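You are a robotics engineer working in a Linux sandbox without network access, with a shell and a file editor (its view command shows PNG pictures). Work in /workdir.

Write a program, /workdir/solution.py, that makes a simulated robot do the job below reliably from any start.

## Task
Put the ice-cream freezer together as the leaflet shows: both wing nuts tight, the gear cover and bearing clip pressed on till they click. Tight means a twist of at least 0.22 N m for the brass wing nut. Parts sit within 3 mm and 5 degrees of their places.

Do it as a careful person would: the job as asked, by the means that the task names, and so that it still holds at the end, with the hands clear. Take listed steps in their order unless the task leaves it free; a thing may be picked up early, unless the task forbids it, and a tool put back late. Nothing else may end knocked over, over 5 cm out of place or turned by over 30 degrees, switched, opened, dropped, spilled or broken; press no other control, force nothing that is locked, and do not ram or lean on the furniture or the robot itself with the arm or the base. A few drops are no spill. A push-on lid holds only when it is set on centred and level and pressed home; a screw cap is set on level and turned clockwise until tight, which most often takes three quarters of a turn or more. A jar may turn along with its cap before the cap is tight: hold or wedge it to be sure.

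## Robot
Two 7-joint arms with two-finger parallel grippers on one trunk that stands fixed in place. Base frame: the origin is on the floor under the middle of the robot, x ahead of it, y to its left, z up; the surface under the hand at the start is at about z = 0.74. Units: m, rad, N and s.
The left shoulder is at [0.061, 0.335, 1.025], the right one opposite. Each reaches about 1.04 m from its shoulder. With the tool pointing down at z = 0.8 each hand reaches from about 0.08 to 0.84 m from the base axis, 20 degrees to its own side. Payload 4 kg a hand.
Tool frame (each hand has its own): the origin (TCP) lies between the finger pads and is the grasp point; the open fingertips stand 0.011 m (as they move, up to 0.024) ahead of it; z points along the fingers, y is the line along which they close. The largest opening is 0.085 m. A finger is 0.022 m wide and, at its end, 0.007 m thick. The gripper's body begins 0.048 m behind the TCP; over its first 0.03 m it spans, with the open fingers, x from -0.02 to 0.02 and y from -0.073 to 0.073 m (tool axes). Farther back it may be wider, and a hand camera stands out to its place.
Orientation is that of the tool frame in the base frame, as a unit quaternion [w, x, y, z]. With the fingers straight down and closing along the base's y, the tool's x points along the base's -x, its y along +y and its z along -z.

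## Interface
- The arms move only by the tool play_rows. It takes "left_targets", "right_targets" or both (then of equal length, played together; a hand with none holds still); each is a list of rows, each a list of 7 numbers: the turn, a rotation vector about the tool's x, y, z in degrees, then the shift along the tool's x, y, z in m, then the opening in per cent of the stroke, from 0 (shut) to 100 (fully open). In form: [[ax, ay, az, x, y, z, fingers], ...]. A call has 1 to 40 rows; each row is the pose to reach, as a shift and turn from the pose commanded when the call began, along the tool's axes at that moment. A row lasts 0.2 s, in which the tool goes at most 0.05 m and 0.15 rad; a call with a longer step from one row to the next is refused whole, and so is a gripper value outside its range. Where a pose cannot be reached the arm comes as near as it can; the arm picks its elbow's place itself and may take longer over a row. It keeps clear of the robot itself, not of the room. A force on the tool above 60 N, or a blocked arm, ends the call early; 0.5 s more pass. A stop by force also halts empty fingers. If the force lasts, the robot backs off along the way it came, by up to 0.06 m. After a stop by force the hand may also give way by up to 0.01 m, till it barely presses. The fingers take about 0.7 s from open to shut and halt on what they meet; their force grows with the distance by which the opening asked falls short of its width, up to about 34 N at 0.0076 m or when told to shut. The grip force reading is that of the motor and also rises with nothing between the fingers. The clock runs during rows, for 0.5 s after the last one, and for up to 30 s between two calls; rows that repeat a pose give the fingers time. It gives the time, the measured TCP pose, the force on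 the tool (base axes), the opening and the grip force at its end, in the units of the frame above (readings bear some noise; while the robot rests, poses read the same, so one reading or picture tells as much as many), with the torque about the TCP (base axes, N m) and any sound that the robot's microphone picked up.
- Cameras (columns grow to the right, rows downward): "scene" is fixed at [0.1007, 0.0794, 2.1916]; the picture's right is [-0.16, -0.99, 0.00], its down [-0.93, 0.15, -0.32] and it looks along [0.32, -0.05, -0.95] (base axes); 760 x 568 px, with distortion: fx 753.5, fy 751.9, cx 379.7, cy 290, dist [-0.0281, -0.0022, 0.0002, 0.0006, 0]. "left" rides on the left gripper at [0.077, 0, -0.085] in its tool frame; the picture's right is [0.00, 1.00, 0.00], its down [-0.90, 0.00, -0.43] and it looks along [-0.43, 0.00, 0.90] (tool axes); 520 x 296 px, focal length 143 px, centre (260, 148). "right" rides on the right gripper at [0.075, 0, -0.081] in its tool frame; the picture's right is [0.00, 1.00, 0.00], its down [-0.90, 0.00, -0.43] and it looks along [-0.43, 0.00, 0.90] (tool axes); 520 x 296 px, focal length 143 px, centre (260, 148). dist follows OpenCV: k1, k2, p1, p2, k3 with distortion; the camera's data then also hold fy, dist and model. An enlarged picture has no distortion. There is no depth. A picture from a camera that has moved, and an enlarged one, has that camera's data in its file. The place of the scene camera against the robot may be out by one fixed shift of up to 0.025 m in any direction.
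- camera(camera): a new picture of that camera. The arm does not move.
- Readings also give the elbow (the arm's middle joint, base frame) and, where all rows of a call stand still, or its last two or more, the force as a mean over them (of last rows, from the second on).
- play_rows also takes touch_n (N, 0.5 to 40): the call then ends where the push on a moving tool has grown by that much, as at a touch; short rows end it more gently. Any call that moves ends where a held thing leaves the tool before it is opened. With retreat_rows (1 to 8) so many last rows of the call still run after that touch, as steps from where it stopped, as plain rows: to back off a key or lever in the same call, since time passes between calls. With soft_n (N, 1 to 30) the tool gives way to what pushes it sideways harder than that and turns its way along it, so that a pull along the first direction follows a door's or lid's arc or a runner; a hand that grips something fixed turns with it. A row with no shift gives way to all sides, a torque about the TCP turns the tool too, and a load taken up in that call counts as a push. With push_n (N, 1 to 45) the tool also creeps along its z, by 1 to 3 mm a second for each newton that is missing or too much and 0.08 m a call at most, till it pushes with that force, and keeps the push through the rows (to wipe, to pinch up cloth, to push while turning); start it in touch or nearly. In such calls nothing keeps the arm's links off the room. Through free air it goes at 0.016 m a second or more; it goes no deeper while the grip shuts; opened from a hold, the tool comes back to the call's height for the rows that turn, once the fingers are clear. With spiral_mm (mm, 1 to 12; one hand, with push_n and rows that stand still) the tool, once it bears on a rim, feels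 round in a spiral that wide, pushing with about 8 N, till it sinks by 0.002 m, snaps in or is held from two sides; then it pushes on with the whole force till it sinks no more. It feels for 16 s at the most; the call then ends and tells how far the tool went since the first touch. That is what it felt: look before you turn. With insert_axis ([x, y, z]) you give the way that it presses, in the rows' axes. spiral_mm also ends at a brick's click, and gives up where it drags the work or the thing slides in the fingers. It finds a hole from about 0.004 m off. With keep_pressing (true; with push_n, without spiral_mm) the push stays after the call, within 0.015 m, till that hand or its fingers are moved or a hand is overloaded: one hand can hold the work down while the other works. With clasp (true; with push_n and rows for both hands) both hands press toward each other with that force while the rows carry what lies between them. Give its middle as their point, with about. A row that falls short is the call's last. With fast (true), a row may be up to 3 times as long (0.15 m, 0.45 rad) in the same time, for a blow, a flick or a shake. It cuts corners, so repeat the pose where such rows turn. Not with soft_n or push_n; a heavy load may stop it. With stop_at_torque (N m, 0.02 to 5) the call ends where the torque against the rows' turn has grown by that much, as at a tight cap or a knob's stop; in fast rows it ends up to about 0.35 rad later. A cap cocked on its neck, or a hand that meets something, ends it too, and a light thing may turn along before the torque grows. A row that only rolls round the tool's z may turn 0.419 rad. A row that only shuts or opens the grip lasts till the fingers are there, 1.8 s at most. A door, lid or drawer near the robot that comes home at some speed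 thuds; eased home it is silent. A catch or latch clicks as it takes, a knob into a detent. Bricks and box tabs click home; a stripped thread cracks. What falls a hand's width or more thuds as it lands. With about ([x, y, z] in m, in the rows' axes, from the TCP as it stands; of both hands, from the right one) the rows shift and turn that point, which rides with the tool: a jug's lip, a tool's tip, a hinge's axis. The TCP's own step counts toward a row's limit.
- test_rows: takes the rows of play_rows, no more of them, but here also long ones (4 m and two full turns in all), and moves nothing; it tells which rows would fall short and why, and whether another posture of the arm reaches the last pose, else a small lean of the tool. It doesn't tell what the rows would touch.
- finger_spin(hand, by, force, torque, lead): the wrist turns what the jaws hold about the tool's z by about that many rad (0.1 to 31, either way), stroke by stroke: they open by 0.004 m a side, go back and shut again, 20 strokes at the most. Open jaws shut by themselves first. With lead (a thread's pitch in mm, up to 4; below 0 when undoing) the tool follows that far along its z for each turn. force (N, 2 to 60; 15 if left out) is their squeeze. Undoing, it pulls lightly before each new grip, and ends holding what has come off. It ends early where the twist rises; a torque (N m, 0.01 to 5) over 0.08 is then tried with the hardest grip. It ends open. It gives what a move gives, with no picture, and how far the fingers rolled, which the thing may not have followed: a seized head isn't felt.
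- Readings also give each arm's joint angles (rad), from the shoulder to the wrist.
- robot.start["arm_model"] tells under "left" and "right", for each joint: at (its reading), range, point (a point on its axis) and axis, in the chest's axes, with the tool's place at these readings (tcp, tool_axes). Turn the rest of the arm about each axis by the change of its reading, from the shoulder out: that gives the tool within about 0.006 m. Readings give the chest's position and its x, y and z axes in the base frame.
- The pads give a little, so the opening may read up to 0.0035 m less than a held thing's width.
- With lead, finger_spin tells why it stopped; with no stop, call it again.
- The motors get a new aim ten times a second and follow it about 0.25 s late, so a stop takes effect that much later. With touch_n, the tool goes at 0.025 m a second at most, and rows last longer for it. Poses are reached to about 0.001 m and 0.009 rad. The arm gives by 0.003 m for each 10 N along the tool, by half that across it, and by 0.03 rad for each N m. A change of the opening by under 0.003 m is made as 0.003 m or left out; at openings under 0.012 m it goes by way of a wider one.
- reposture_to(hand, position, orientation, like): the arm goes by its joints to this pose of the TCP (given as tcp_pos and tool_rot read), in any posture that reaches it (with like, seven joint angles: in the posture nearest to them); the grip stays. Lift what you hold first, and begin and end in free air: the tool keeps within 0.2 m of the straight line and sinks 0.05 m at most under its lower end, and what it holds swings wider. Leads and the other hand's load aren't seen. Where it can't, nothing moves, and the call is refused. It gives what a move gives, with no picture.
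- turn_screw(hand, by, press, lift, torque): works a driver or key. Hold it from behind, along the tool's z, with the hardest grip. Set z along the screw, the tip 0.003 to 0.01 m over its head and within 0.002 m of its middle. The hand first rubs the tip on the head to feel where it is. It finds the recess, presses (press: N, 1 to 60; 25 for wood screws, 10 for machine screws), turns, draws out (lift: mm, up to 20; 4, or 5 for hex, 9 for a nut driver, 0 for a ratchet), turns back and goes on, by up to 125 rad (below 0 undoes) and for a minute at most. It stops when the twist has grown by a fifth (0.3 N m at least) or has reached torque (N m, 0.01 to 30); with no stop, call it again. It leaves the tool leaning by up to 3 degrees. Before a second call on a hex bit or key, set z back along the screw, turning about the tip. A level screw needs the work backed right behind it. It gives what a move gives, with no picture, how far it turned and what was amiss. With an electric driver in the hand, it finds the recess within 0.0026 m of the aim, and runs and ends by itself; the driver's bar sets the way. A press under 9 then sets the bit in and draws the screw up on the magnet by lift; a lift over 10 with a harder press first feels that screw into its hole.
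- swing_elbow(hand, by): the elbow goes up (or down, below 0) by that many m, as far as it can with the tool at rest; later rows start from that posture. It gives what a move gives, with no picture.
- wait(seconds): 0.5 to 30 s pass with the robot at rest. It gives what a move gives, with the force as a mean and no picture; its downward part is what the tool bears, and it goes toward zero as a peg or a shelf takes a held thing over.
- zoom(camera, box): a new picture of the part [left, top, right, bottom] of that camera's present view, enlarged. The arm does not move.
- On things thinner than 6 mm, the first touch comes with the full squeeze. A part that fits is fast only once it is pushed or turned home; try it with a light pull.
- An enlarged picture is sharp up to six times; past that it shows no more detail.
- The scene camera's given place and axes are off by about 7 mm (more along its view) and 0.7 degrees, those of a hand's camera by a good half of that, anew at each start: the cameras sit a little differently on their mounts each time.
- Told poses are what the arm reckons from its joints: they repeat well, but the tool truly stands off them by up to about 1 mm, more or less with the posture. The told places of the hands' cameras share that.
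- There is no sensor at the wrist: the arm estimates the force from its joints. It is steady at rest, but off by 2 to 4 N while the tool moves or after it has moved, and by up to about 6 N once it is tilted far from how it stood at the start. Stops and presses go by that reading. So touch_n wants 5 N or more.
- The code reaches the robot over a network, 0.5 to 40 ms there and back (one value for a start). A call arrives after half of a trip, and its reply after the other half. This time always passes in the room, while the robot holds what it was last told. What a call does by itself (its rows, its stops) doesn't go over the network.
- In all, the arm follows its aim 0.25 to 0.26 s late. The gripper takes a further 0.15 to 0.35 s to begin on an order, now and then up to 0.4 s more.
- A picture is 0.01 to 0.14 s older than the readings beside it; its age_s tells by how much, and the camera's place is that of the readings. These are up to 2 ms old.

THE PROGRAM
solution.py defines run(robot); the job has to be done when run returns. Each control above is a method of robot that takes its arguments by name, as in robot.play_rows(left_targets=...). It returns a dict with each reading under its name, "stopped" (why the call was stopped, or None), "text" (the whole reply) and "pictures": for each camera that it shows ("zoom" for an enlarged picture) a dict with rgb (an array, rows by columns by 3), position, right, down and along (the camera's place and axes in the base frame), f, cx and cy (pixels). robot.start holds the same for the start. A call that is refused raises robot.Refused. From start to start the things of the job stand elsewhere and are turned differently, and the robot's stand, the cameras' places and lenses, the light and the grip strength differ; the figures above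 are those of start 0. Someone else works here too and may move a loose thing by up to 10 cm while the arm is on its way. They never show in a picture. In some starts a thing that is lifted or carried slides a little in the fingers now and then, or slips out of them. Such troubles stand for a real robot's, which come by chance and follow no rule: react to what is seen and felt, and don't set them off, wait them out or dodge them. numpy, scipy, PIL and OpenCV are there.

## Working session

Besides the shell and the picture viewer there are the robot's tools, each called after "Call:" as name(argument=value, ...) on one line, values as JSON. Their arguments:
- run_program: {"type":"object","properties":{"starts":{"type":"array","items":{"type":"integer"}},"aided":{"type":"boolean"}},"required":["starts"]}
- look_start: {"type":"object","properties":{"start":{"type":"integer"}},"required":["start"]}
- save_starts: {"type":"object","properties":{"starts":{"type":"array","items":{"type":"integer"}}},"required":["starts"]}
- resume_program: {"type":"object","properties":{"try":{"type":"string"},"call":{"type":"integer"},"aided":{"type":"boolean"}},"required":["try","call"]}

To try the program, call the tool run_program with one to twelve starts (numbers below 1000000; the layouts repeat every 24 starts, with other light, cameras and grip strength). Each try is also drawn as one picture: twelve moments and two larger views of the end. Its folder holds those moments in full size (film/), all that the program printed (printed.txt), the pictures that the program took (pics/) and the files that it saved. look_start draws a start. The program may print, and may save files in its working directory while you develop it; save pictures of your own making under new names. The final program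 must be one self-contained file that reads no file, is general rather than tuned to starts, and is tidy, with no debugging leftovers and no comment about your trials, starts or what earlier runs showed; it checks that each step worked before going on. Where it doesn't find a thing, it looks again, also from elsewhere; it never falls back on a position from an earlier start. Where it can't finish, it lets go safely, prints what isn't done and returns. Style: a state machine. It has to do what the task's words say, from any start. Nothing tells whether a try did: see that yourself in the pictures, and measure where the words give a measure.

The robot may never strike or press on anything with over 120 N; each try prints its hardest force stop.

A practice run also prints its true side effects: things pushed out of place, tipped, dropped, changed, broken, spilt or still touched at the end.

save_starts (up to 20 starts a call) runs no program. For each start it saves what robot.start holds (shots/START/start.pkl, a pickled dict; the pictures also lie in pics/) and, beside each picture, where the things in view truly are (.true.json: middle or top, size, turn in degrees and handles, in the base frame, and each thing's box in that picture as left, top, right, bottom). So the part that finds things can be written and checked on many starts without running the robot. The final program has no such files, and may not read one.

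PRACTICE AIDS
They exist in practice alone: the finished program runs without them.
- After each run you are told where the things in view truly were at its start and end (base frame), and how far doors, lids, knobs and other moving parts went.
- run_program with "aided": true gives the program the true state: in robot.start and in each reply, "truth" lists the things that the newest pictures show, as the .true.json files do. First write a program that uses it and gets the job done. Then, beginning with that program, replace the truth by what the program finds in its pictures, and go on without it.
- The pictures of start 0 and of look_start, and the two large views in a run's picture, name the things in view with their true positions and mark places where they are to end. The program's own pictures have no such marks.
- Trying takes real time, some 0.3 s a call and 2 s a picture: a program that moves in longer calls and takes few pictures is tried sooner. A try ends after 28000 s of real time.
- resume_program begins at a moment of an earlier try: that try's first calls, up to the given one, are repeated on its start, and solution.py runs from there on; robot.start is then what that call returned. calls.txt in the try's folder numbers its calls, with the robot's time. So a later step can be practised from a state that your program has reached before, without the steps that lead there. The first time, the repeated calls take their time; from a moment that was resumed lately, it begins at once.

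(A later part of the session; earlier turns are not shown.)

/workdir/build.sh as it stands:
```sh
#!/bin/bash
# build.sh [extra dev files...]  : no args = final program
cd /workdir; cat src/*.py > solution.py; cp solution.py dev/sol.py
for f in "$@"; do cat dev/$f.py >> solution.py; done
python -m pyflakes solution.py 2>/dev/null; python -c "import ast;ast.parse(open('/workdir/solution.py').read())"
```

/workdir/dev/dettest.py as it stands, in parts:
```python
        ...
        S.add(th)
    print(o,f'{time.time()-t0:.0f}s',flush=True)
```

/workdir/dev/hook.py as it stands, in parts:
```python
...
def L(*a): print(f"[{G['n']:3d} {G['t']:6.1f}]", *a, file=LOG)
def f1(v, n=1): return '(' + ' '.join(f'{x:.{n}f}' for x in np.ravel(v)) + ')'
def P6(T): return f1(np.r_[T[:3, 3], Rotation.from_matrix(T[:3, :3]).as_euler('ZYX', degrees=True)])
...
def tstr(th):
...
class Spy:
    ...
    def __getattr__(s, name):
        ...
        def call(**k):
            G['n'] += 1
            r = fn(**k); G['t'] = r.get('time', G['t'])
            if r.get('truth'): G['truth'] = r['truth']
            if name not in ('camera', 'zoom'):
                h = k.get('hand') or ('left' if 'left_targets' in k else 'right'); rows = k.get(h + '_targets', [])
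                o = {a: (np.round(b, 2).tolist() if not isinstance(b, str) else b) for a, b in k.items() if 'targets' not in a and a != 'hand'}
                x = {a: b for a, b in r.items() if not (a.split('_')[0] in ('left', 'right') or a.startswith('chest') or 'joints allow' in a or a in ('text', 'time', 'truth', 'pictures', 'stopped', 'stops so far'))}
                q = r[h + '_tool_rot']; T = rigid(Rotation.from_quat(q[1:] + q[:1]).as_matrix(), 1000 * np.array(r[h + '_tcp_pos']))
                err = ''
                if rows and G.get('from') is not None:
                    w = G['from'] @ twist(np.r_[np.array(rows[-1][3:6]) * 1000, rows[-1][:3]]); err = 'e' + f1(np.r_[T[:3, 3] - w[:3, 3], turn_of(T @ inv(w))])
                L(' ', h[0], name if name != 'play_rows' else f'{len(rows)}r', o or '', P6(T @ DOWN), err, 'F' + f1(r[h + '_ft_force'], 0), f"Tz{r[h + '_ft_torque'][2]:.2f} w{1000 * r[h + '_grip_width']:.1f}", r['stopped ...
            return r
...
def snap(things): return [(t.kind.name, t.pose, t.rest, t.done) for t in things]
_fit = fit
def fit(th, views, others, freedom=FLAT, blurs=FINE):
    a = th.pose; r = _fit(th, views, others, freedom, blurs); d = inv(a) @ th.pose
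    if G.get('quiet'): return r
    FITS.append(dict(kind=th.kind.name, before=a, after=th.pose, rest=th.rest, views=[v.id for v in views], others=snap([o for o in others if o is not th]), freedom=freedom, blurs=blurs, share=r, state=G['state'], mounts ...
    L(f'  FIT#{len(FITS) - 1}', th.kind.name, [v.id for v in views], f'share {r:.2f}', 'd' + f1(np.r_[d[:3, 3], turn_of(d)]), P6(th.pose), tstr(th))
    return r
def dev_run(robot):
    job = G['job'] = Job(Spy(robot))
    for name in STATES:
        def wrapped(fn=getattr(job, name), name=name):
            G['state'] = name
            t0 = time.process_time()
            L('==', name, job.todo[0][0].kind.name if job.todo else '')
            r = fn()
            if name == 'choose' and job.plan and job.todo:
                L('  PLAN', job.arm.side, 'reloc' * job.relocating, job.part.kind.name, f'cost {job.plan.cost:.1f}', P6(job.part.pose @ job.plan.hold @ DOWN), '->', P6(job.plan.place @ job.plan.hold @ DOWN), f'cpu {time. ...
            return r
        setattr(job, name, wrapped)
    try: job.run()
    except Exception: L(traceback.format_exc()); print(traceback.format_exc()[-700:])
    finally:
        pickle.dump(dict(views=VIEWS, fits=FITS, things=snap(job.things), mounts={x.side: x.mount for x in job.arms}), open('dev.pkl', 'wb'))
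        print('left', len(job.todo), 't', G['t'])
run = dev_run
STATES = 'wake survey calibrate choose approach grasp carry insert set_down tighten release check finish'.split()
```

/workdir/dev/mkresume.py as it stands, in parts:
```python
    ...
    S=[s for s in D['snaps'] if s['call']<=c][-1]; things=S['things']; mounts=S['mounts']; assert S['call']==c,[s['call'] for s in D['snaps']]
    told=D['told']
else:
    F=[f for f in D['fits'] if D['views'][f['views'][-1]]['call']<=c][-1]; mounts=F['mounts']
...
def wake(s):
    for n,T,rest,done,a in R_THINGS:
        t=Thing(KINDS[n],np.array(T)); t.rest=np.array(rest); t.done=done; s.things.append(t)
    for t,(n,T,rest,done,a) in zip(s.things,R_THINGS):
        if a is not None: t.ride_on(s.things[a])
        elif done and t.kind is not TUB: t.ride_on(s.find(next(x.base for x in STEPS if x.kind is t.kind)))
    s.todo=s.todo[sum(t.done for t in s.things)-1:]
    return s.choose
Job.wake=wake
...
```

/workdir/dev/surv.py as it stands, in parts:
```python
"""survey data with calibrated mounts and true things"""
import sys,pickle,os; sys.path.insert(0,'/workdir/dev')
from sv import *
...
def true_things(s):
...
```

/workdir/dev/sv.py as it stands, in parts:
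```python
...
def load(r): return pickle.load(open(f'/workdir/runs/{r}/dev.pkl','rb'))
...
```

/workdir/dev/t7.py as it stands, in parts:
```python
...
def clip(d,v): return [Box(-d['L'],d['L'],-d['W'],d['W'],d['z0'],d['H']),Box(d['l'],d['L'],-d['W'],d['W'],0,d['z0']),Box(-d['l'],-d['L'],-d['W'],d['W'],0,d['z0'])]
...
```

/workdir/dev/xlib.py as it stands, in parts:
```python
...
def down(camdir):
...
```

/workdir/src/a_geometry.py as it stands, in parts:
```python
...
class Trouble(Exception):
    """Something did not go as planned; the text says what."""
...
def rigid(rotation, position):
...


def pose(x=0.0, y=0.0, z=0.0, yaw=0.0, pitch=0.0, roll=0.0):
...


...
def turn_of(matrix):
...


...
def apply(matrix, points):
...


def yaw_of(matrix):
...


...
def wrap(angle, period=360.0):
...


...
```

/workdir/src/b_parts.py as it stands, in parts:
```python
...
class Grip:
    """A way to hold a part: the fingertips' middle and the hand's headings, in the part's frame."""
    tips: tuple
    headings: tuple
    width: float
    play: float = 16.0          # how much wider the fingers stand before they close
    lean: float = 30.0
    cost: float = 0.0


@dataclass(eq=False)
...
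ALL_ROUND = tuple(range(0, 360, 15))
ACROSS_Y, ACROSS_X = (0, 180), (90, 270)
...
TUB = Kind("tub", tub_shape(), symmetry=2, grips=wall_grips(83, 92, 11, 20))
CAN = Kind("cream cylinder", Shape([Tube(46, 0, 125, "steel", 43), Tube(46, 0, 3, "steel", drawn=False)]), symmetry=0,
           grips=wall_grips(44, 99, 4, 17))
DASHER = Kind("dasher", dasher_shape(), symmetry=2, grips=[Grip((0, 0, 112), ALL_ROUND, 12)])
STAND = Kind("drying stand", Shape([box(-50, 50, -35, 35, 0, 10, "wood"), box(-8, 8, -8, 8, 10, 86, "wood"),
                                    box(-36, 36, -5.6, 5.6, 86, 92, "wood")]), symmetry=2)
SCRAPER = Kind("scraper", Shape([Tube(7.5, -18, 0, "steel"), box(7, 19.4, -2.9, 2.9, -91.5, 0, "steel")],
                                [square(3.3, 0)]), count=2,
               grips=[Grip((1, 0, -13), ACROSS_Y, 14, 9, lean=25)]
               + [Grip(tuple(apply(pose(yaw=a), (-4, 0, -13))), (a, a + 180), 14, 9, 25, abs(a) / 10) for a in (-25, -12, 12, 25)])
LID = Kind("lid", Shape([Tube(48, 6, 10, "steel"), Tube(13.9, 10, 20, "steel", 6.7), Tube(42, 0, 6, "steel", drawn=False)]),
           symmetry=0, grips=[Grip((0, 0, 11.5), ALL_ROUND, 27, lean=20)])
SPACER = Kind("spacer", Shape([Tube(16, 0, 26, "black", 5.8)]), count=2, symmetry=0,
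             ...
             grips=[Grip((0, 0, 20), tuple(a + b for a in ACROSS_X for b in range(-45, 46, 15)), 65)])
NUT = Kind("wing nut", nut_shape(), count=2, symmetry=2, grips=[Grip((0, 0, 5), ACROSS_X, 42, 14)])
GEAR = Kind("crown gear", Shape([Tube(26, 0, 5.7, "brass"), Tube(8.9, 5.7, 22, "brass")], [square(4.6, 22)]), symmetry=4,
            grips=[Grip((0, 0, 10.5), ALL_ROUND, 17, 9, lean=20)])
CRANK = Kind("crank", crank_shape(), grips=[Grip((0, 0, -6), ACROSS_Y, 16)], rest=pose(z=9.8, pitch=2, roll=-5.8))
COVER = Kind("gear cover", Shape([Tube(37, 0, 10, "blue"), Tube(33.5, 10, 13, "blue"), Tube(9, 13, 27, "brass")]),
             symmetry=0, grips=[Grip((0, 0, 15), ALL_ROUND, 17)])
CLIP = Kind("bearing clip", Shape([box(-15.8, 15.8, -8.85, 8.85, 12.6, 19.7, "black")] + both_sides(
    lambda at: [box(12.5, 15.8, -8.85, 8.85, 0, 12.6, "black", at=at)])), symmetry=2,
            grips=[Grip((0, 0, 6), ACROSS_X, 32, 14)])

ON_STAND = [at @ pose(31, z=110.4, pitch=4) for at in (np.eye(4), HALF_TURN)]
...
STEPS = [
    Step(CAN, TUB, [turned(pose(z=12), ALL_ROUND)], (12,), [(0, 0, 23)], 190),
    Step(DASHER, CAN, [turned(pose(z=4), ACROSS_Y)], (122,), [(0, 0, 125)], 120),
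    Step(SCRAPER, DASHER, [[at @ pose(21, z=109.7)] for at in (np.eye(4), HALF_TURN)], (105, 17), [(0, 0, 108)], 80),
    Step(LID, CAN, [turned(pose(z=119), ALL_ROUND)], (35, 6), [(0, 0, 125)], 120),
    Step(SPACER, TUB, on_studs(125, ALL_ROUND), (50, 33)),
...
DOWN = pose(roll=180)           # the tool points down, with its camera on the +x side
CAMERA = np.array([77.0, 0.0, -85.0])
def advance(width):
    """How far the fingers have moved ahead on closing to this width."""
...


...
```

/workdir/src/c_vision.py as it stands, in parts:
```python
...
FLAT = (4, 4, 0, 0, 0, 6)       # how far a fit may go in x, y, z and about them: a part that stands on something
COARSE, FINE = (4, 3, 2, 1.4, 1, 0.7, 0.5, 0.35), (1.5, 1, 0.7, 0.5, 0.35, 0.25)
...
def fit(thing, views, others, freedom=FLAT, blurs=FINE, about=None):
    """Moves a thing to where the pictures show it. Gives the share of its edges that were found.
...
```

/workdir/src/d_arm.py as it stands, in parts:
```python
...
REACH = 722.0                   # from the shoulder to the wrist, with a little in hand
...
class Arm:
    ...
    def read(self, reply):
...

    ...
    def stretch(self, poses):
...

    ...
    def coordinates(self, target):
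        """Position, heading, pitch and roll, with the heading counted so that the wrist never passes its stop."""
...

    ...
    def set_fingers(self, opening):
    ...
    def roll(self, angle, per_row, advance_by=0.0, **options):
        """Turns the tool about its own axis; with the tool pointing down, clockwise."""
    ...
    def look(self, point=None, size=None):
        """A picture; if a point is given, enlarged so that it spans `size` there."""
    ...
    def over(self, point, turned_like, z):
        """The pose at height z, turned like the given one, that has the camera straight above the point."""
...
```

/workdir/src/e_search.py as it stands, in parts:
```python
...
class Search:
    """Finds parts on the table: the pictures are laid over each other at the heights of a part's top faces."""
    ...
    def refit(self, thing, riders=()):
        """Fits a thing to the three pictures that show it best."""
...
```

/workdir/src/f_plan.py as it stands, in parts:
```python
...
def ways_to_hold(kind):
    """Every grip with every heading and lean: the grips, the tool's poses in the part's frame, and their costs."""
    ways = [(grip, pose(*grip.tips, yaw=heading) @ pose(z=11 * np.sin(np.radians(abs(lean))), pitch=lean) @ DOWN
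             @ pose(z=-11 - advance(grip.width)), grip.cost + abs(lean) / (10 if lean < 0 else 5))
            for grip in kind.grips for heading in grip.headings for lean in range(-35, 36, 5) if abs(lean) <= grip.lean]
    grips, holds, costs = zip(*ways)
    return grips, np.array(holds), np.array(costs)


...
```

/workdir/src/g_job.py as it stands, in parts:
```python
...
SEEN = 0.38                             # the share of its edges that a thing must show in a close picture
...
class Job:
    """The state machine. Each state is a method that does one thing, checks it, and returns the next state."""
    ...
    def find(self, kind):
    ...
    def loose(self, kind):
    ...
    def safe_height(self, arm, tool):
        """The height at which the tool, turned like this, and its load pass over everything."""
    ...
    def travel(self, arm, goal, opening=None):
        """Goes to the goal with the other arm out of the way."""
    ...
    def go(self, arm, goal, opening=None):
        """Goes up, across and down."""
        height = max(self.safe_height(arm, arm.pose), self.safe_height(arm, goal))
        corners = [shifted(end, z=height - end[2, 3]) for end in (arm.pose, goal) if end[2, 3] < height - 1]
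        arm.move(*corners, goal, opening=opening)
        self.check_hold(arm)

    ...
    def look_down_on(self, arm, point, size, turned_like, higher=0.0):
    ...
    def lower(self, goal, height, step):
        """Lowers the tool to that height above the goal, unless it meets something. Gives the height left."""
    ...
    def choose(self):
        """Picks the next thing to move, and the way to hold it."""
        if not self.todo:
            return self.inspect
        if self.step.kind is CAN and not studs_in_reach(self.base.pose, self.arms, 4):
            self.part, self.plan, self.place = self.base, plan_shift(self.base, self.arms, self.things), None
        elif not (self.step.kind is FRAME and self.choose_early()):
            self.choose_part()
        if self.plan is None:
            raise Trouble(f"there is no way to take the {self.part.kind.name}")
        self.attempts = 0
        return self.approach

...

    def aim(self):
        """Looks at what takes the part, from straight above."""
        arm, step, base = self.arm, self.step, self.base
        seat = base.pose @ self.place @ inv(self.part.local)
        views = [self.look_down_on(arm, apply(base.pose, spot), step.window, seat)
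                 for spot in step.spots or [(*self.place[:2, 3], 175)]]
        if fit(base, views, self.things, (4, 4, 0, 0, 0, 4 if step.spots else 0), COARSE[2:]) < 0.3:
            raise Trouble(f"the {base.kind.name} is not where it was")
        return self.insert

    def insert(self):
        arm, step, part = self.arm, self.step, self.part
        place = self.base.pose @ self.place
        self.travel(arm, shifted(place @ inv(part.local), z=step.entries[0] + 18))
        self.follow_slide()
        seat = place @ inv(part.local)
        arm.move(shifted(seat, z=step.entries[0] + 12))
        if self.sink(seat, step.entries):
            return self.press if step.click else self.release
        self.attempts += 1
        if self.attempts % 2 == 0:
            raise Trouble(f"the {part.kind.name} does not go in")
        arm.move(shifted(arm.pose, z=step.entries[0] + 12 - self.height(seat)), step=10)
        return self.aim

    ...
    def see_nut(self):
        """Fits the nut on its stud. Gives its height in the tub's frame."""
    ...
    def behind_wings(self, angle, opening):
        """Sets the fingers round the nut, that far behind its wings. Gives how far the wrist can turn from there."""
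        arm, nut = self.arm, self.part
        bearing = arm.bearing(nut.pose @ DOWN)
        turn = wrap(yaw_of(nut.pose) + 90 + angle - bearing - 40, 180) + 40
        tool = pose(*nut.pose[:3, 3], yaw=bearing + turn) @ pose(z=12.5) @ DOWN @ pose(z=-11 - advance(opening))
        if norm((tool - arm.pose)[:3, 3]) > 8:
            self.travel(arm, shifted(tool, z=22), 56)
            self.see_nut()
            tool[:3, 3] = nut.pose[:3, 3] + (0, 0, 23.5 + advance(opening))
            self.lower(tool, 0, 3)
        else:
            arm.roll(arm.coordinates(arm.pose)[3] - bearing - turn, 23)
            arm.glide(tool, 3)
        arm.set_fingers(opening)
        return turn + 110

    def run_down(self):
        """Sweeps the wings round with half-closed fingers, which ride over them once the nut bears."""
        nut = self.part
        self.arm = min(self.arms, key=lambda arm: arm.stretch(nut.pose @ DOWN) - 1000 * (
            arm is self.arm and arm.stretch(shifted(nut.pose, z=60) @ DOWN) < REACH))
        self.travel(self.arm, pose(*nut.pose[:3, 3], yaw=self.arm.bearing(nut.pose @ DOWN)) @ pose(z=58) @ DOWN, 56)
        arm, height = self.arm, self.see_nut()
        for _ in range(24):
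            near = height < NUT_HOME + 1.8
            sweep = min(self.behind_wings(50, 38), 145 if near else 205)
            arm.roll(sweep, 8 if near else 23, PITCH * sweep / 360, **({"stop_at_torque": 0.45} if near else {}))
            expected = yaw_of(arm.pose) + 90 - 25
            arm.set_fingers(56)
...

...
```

```bash
cd /workdir && cat > dev/ed.py <<'E'
def sub(f,a,b):
    f='/workdir/'+f; s=open(f).read(); assert s.count(a)==1,(f,s.count(a),a); open(f,'w').write(s.replace(a,b))
def between(f,a,b,new):
    f='/workdir/'+f; s=open(f).read(); i=s.index(a); j=s.index(b,i+1) if b else len(s); open(f,'w').write(s[:i]+new+s[j:])
J='src/g_job.py'; P='src/b_parts.py'; V='src/c_vision.py'; A='src/d_arm.py'; S='src/e_search.py'; L='src/f_plan.py'; G='src/a_geometry.py'
E
cd dev && python - <<'E'
from ed import *
sub(J,'BEHIND','75')
between(J,'        if norm((tool - arm.pose)[:3, 3]) > 8:','        arm.set_fingers(opening)','''        arm.roll(arm.coordinates(arm.pose)[3] - bearing - turn, 23)
        if self.lower(tool, 0, 3) > 2.5:
            raise Trouble("the fingers met something on their way down to the wing nut")
''')
between(J,'        self.arm = min(self.arms, key=lambda arm: arm.stretch(nut.pose @ DOWN)','        for _ in range(24)','''        above = pose(*nut.pose[:3, 3]) @ pose(z=58) @ DOWN
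        arm = min(self.arms, key=lambda arm: max(arm.stretch(above), REACH if arm is self.arm else REACH + 1))
        self.travel(arm, above, 56)
        height = self.see_nut()
''')
between(J,'    def aim(self):','    def insert(self):','''    def aim(self):
        """Looks at the tub, and from straight above at what takes the part."""
        arm, step, base, tub = self.arm, self.step, self.base, self.find(TUB)
        seat, views = base.pose @ self.place @ inv(self.part.local), []
        for spot in step.spots or [(*self.place[:2, 3], 175)]:
            if not views:
                self.travel(arm, arm.over(apply(base.pose, spot), seat, self.safe_height(arm, seat)))
                if fit(tub, [arm.look(apply(tub.pose, (0, 0, 125)), 250)], self.things, FLAT, COARSE) < SEEN:
                    raise Trouble("the tub is not where it was")
            views.append(self.look_down_on(arm, apply(base.pose, spot), step.window, seat))
        guesses = [base.pose @ pose(yaw=a) for a in ((0, -18, 18, -36, 36) if base.kind is DASHER else (0,))]
        if best_fit(base, guesses, views, self.things, (3, 3, 0, 0, 0, 4 if step.spots else 0), COARSE[2:])[0] < 0.3:
            raise Trouble(f"the {base.kind.name} is not where it was")
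        return self.insert

''')
sub(J,'''        if self.step.kind is CAN and not''','''        for nut in self.loose(NUT):
            for index, (step, places) in enumerate(self.todo[:2]):
                if step.kind is NUT and norm((self.find(TUB).pose @ places[0] - nut.pose)[:2, 3]) < 4:
                    self.part, self.place = nut, places[0]
                    self.todo.insert(0, self.todo.pop(index))
                    return self.run_down
        if self.step.kind is CAN and not''')
sub(J,'''        """Goes up, across and down."""
''','''        """Goes up, across and down."""
        if norm((arm.pose - goal)[:3, 3]) < 2 and norm(turn_of(inv(arm.pose) @ goal)) < 1 and opening is None:
            return
''')
H='dev/hook.py'
between(H,"STATES = 'wake",None,"STATES = 'wake survey calibrate choose approach grasp lift slide_tub aim insert set_down put_back release press run_down tighten check inspect finish recover give_up'.split()\n")
sub(H,"def fit(th, views, others, freedom=FLAT, blurs=FINE):\n    a = th.pose; r = _fit(th, views, others, freedom, blurs)","def fit(th, views, others, freedom=FLAT, blurs=FINE, about=None):\n    a = th.pose; r = _fit(th, views, others, freedom, blurs, about)")
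sub(H,"def dev_run(robot):","""_best = best_fit
def best_fit(th, guesses, views, others, freedom, blurs):
    q = G.get('quiet'); G['quiet'] = True; r = _best(th, guesses, views, others, freedom, blurs); G['quiet'] = q
    keep = th.pose; th.pose = r[1]; fit(th, views, others, freedom, blurs); th.pose = keep
    return r
_loc = Search.locate
def locate(s, th, riders=()):
    G['quiet'] = True; r = _loc(s, th, riders); G['quiet'] = False; keep = th.pose; L('  LOCATE', r); s.refit(th, riders); th.pose = keep
    return r
Search.locate = locate
_fm = fit_mount
def fit_mount(arm, fv, blurs, thing=None, views=()):
    r = _fm(arm, fv, blurs, thing, views)
    if thing: L('  MOUNT', arm.side, f'{r:.2f}', P6(inv(rigid(arm.told_mount, CAMERA)) @ arm.mount), P6(thing.pose), tstr(thing))
    return r
_sink = Job.sink
def sink(s, seat, entries):
    r = _sink(s, seat, entries); L('  SUNK', s.part.kind.name, r, f'{s.height(seat):.1f}', 'off', f1((s.arm.pose - seat)[:2, 3])); return r
Job.sink = sink
_fs = Job.follow_slide
def follow_slide(s):
    _fs(s); d = s.part.local @ inv(s.held)
    if s.part.local is not s.held: L('  SLIDE', s.part.kind.name, f1(np.r_[d[:3, 3], turn_of(d)]))
Job.follow_slide = follow_slide
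SNAPS = []
_print = print
def print(*a, **k):
    _print(*a, **k) if k or not str(a[0]).startswith('Trouble') else None
    if not k: L('!!', *a)
def dev_run(robot):""")
sub(H,"            t0 = time.process_time()\n","""            t0 = time.process_time()
            if name == 'choose': SNAPS.append(dict(call=G['n'], mounts={x.side: x.mount for x in job.arms}, todo=[(STEPS.index(a), [i for i, p in enumerate(a.places) if p is b][0]) for a, b in job.todo], things=[(*x, job.things.index(t.anchor) if t.anchor in job.things else None) for x, t in zip(snap(job.things), job.things)]))
""")
sub(H,"'reloc' * job.relocating","'reloc' * (job.place is None)")
sub(H,"if name == 'choose' and job.plan and job.todo:\n                L('  PLAN', job.arm.side","if name == 'choose' and r == job.approach:\n                L('  PLAN', job.plan.arm.side")
sub(H,"dict(views=VIEWS, fits=FITS,","dict(views=VIEWS, fits=FITS, snaps=SNAPS, told={x.side: x.told_mount.tolist() for x in job.arms},")
sub(H,'''w{1000 * r[h + '_grip_width']:.1f}", r['stopped']''','''w{1000 * r[h + '_grip_width']:.1f} J{np.degrees(r[h + '_joint angles'][5]):.0f},{np.degrees(r[h + '_joint angles'][6]):.0f},{1000 * r[h + '_elbow'][2]:.0f}", r['stopped']''')
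sub('dev/mkresume.py',"    s.todo=s.todo[sum(t.done for t in s.things)-1:]\n","    s.todo=[(STEPS[a],STEPS[a].places[b]) for a,b in {S['todo']}]; s.calibrated=True; s.finger_views=dict.fromkeys(s.arms)\n")
sub('dev/mkresume.py',"    told=D['told']\n","    told=D['told']; print('todo',len(S['todo']))\n")
E
cat > plantest.py <<'E'
import sys,os,pickle,time; os.chdir('/tmp'); sys.path.insert(0,'/workdir/dev')
from surv import *
class R: Refused=Exception
for s in eval(sys.argv[1]):
    R.start=pickle.load(open(f'/workdir/shots/{s}/start.pkl','rb')); job=Job(R); job.things=true_things(s); stand=job.find(STAND)
    for t,at in zip(job.loose(SCRAPER),ON_STAND): t.anchor=stand; t.local=at
    tub=job.find(TUB); tub.done=True; tub.pose=pose(*tub.pose[:3,3],yaw=wrap(yaw_of(tub.pose)+45,180)-45)
    o=f'{s}:'; t0=time.time()
    while job.todo:
        try: job.choose()
        except Trouble as e:
            o+=f' **{job.part.kind.name}**'
            if job.part.kind is TUB: break
            p=job.loose(job.step.kind)[0]; p.pose=job.base.pose@job.todo[0][1][0]; p.done=True; job.todo.pop(0); continue
        p=job.part; lean=Rotation.from_matrix((job.plan.hold@DOWN)[:3,:3]).as_euler('ZYX',degrees=True)[1]
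        o+=f" {'>'*(job.place is None)}{p.kind.name.split()[-1][:3]}{job.plan.arm.side[0].upper()}{lean:.0f}"
        if p.kind is TUB: o+=str(np.round([*(job.plan.place-p.pose)[:2,3],wrap(yaw_of(job.plan.place)-yaw_of(p.pose))]))
        p.anchor=None; p.pose=job.plan.place
        if p.kind is CAN and job.place is not None: p.pose=pose(*p.pose[:3,3],yaw=yaw_of(tub.pose))
        if job.place is not None:
            if p.kind is NUT: p.pose=p.pose@pose(z=-7.7)
            p.pose=p.pose@job.step.rests[0]; p.done=True; job.todo.pop(0)
    print(o.replace('-0','0'),f'{time.time()-t0:.0f}s',flush=True)
E
cd ..; ./build.sh; cd dev; export OMP_NUM_THREADS=1; (python plantest.py "range(12)" > /tmp/o1 2>&1 & python plantest.py "range(12,24)" > /tmp/o2 2>&1; wait); cat /tmp/o1 /tmp/o2
```

```text
0: >tubL0[-15.   0.  75.] cylL0 dasL-10 scrL-5 scrL-15 lidL-5 spaL-10 spaL0 fraR-10 nutR0 nutR-20 geaL-5 craL0 covR-20 cliR0 4s
1: cylL0 dasL0 scrL0 scrL0 lidL0 spaL0 spaL-5 fraR0 nutL0 nutR-5 geaL0 craR-25 covR-30 cliR-30 2s
2: >tubL0[-60.   0.  60.] cylL0 dasL-5 scrL0 scrL0 lidL0 spaL-10 spaR10 fraR20 nutR-15 **wing nut** geaR-15 craL0 covL0 cliR-20 8s
3: cylL0 dasL0 scrL0 scrL0 lidL0 spaR0 spaL0 fraR-10 nutR0 nutR-30 geaL0 craL-5 covL-15 cliR-30 1s
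4: cylL-20 dasL0 scrL0 scrL0 lidL0 spaL0 spaL-10 fraR-5 nutR0 nutR-15 geaR-5 craR-15 covR-5 **bearing clip** 1s
5: cylL0 dasL0 scrL-20 scrL-25 lidL0 spaL0 spaL0 fraR-5 nutR0 nutR-15 geaR-5 craL0 covR-20 cliL-10 1s
6: cylL0 dasL0 scrL0 scrL-20 lidL0 spaL0 spaR0 fraR-10 nutL0 nutR-25 geaR-10 craR-20 covL30 cliR-25 2s
7: >tubL0[-15.   0.  75.] cylL0 dasL-5 scrL0 scrL0 lidL0 spaL0 spaL0 fraR15 nutR0 nutL-10 geaL0 craL0 covR-20 cliL-20 1s
8: cylL0 dasL-25 scrL-5 scrL-15 lidL-5 spaR0 spaL-10 >covR-15 fraR0 nutR0 nutR0 geaR0 craR-20 covR0 cliR-10 1s
9: cylL-20 dasR-10 scrL-15 scrL-25 lidL-10 spaL0 spaL-30 fraR0 nutR0 nutR-15 geaR0 craR-5 covL-25 cliR-10 4s
10: cylL-10 dasL0 scrL0 scrL0 lidL0 spaL0 spaR0 fraR0 nutR0 nutR-15 geaL5 craL0 covR-20 cliL-10 1s
11: cylL0 dasL0 scrL0 scrL0 lidL0 spaL0 spaL-5 >covL-15 fraR-10 nutR-5 nutL0 geaL-10 craR-25 covL0 cliR-30 1s
12: >tubL0[ 0.  0. 45.] cylL0 dasL-5 scrL0 scrL-5 lidL0 spaR0 spaL0 fraR15 nutR0 **wing nut** geaR-15 craL-5 covR-15 cliR-25 1s
13: cylL-20 dasL-10 scrL0 scrL-5 lidL0 spaL0 spaR0 fraR-15 nutR-5 nutR-25 geaL-10 craR-25 covR-30 cliL-30 3s
14: cylL0 dasR-5 scrL-10 scrL-15 lidR-5 spaR0 spaL0 >cliR-30 fraR-20 nutR0 nutR-5 geaR0 craR-15 covR0 cliR-30 1s
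15: >tubL0[-60.   0.  75.] cylL0 dasL-5 scrL-5 scrL-10 lidL0 spaR0 spaL-5 fraR-15 nutR0 nutR-25 geaR-15 craL0 covR25 cliR0 7s
16: >tubR0[-15. -15.   0.] cylL-10 dasL0 scrL0 scrL0 lidL0 spaL0 spaR-5 fraR-15 nutL0 nutR0 geaR0 craR-5 covR0 cliR-10 1s
17: cylL-25 dasL-20 scrL0 scrL-5 lidL0 spaL0 spaR0 fraR-10 nutL0 nutR0 geaL0 craR-20 covR-10 **bearing clip** 1s
18: cylL-10 dasL0 scrL-5 scrL-15 lidL0 spaL0 spaL0 >fraR-25 fraL0 nutR0 nutR-25 geaL-5 craL-5 covR-10 cliR-30 1s
19: cylL0 dasL0 scrL0 scrL0 lidL0 spaL0 spaR0 fraR0 nutR0 nutR-10 geaL-15 craL0 covR-20 cliL-10 1s
20: cylL-20 dasL-15 scrL-15 scrL-20 lidL-10 spaL0 spaR0 fraR-15 nutR0 nutR-10 geaR-5 craR-15 covR-5 **bearing clip** 2s
21: cylL0 dasL0 scrL0 scrL0 lidL0 spaL0 spaL-10 fraR-5 nutR0 nutR-15 geaL-5 craR-20 covR-15 cliR-25 1s
22: >tubL0[ 0.  0. 60.] cylL0 dasL-5 scrL-5 scrL-15 lidL0 spaR0 spaL0 fraR20 nutR0 nutL-25 geaL0 craL0 covR-15 cliR-5 1s
23: cylL-25 dasL-5 scrL-5 scrL-10 lidL-20 spaL0 spaL-15 fraR-10 nutR0 nutL0 geaR-10 craR-20 covR-10 cliR25 0s
```

```bash
cd /workdir/dev && python - <<'E'
from ed import *
sub(P,"    cost: float = 0.0\n","    cost: float = 0.0\n    toe: float = 0.0            # how far a leaning hand may move aside, to bring its lower corner to the part\n")
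sub(P,"ALL_ROUND, 27, lean=20)])","ALL_ROUND, 27, lean=30, toe=5)])")
sub(P,"grips=[Grip((0, 0, 5), ACROSS_X, 42, 14)])","\n           grips=[Grip((0, 0, 5), ACROSS_X, 42, 14, 40),\n                  Grip((0, 0, 2), tuple(a + b for a in ACROSS_Y for b in (-20, 0, 20)), 19.5, 12, 40, 2, toe=6)])")
sub(P,"ALL_ROUND, 17, 9, lean=20)])","ALL_ROUND, 17, 9, lean=35, toe=5)])")
sub(P,"grips=[Grip((0, 0, 15), ALL_ROUND, 17)])","grips=[Grip((0, 0, 15), ALL_ROUND, 17.5, lean=35, toe=5)])")
sub(P,"grips=[Grip((0, 0, 6), ACROSS_X, 32, 14)])","grips=[Grip((0, 0, 6), ACROSS_X, 32, 14, 45, toe=3), Grip((0, 0, 6), ACROSS_Y, 17.7, 14, 45, 2)])")
between(L,'    ways = [(grip, pose','    grips, holds, costs = zip','''    ways = []
    for grip, lean in product(kind.grips, range(-45, 46, 5)):
        if abs(lean) <= grip.lean:
            aside = -np.clip(lean / 5, -grip.toe, grip.toe)
            leaned = pose(aside, z=11 * np.sin(np.radians(abs(lean))), pitch=lean) @ DOWN @ pose(z=-11 - advance(grip.width))
            cost = grip.cost + abs(lean) / (10 if lean < 0 else 5)
            ways += [(grip, pose(*grip.tips, yaw=heading) @ leaned, cost) for heading in grip.headings]
''')
sub(P,"count=2, symmetry=2, \n","count=2, symmetry=2,\n")
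E
cd ..; ./build.sh; cd dev; export OMP_NUM_THREADS=1; (python plantest.py "[2,4,17,1,3,13]" > /tmp/o1 2>&1 & python plantest.py "[12,20,14,18,23,6]" > /tmp/o2 2>&1; wait); cat /tmp/o1 /tmp/o2
```

```text
2: >tubL0[-60.   0.  60.] cylL0 dasL-5 scrL0 scrL0 lidL0 spaL-10 spaR10 fraR20 nutR-30 nutR0 geaR-15 craL0 covL0 cliR-25 5s
4: cylL-20 dasL0 scrL0 scrL0 lidL0 spaL0 spaL-10 >cliR-15 fraR-5 nutR0 nutR-15 geaR-5 craR-15 covR-5 cliL-10 1s
17: cylL-25 dasL-20 scrL0 scrL-5 lidL0 spaL0 spaR0 >cliR-35 fraR-10 nutL0 nutR0 geaL0 craR-20 covR-10 cliL-10 1s
1: cylL0 dasL0 scrL0 scrL0 lidL0 spaL0 spaL-5 fraR0 nutL0 nutR-5 geaL0 craR-25 covR-35 cliR-30 2s
3: cylL0 dasL0 scrL0 scrL0 lidL0 spaR0 spaL0 fraR-10 nutR0 nutR-35 geaL0 craL-5 covL-15 cliR-30 1s
13: cylL-20 dasL-10 scrL0 scrL-5 lidL0 spaL0 spaR0 fraR-15 nutR-5 nutR-25 geaL-10 craR-25 covR-35 cliL-30 3s
12: >tubL0[ 0.  0. 45.] cylL0 dasL-5 scrL0 scrL-5 lidL0 spaR0 spaL0 fraR15 nutR0 nutR-30 geaR-15 craL-5 covR-15 cliR-25 1s
20: cylL-20 dasL-15 scrL-15 scrL-20 lidL-10 spaL0 spaR0 fraR-15 nutR0 nutR-10 geaR-5 craR-15 covR-5 **bearing clip** 10s
14: cylL0 dasR-5 scrL-10 scrL-15 lidR-5 spaR0 spaL0 >cliR-30 fraR-20 nutR0 nutR-5 geaR0 craR-15 covR0 cliR-30 1s
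18: cylL-10 dasL0 scrL-5 scrL-15 lidL0 spaL0 spaL0 >fraR-25 fraL0 nutR0 nutR-25 geaL-5 craL-5 covR-15 cliR-30 2s
23: cylL-25 dasL-5 scrL-5 scrL-10 lidL-20 spaL0 spaL-15 fraR-10 nutR0 nutL0 geaR-10 craR-20 covR-10 cliR25 0s
6: cylL0 dasL0 scrL0 scrL-20 lidL0 spaL0 spaR0 >covL-15 fraR-10 nutL0 nutR-25 geaR-10 craR-20 covL0 cliR-25 1s
```

```bash
cd /workdir; ls; wc -l src/*.py dev/*.py
```

```text
build.sh
dev
pics
runs
shots
solution.py
src
start0
   223 src/a_geometry.py
   220 src/b_parts.py
   149 src/c_vision.py
   168 src/d_arm.py
   119 src/e_search.py
   143 src/f_plan.py
   554 src/g_job.py
    36 dev/aided.py
     5 dev/c0.py
    10 dev/cls.py
    11 dev/dettest.py
     5 dev/ed.py
   116 dev/hook.py
     7 dev/layouts.py
    18 dev/lg.py
   150 dev/meas.py
    30 dev/mkresume.py
    16 dev/mont.py
    43 dev/nut1.py
    21 dev/nut2.py
    23 dev/plantest.py
    16 dev/plotlay.py
    19 dev/resume.py
    25 dev/smoke.py
  1576 dev/sol.py
    31 dev/surv.py
    15 dev/surveyonly.py
    33 dev/sv.py
    19 dev/t1.py
    11 dev/t2.py
     8 dev/t3.py
    40 dev/t4.py
     9 dev/t5.py
    42 dev/t6.py
    25 dev/t7.py
    69 dev/xlib.py
  4005 total
```

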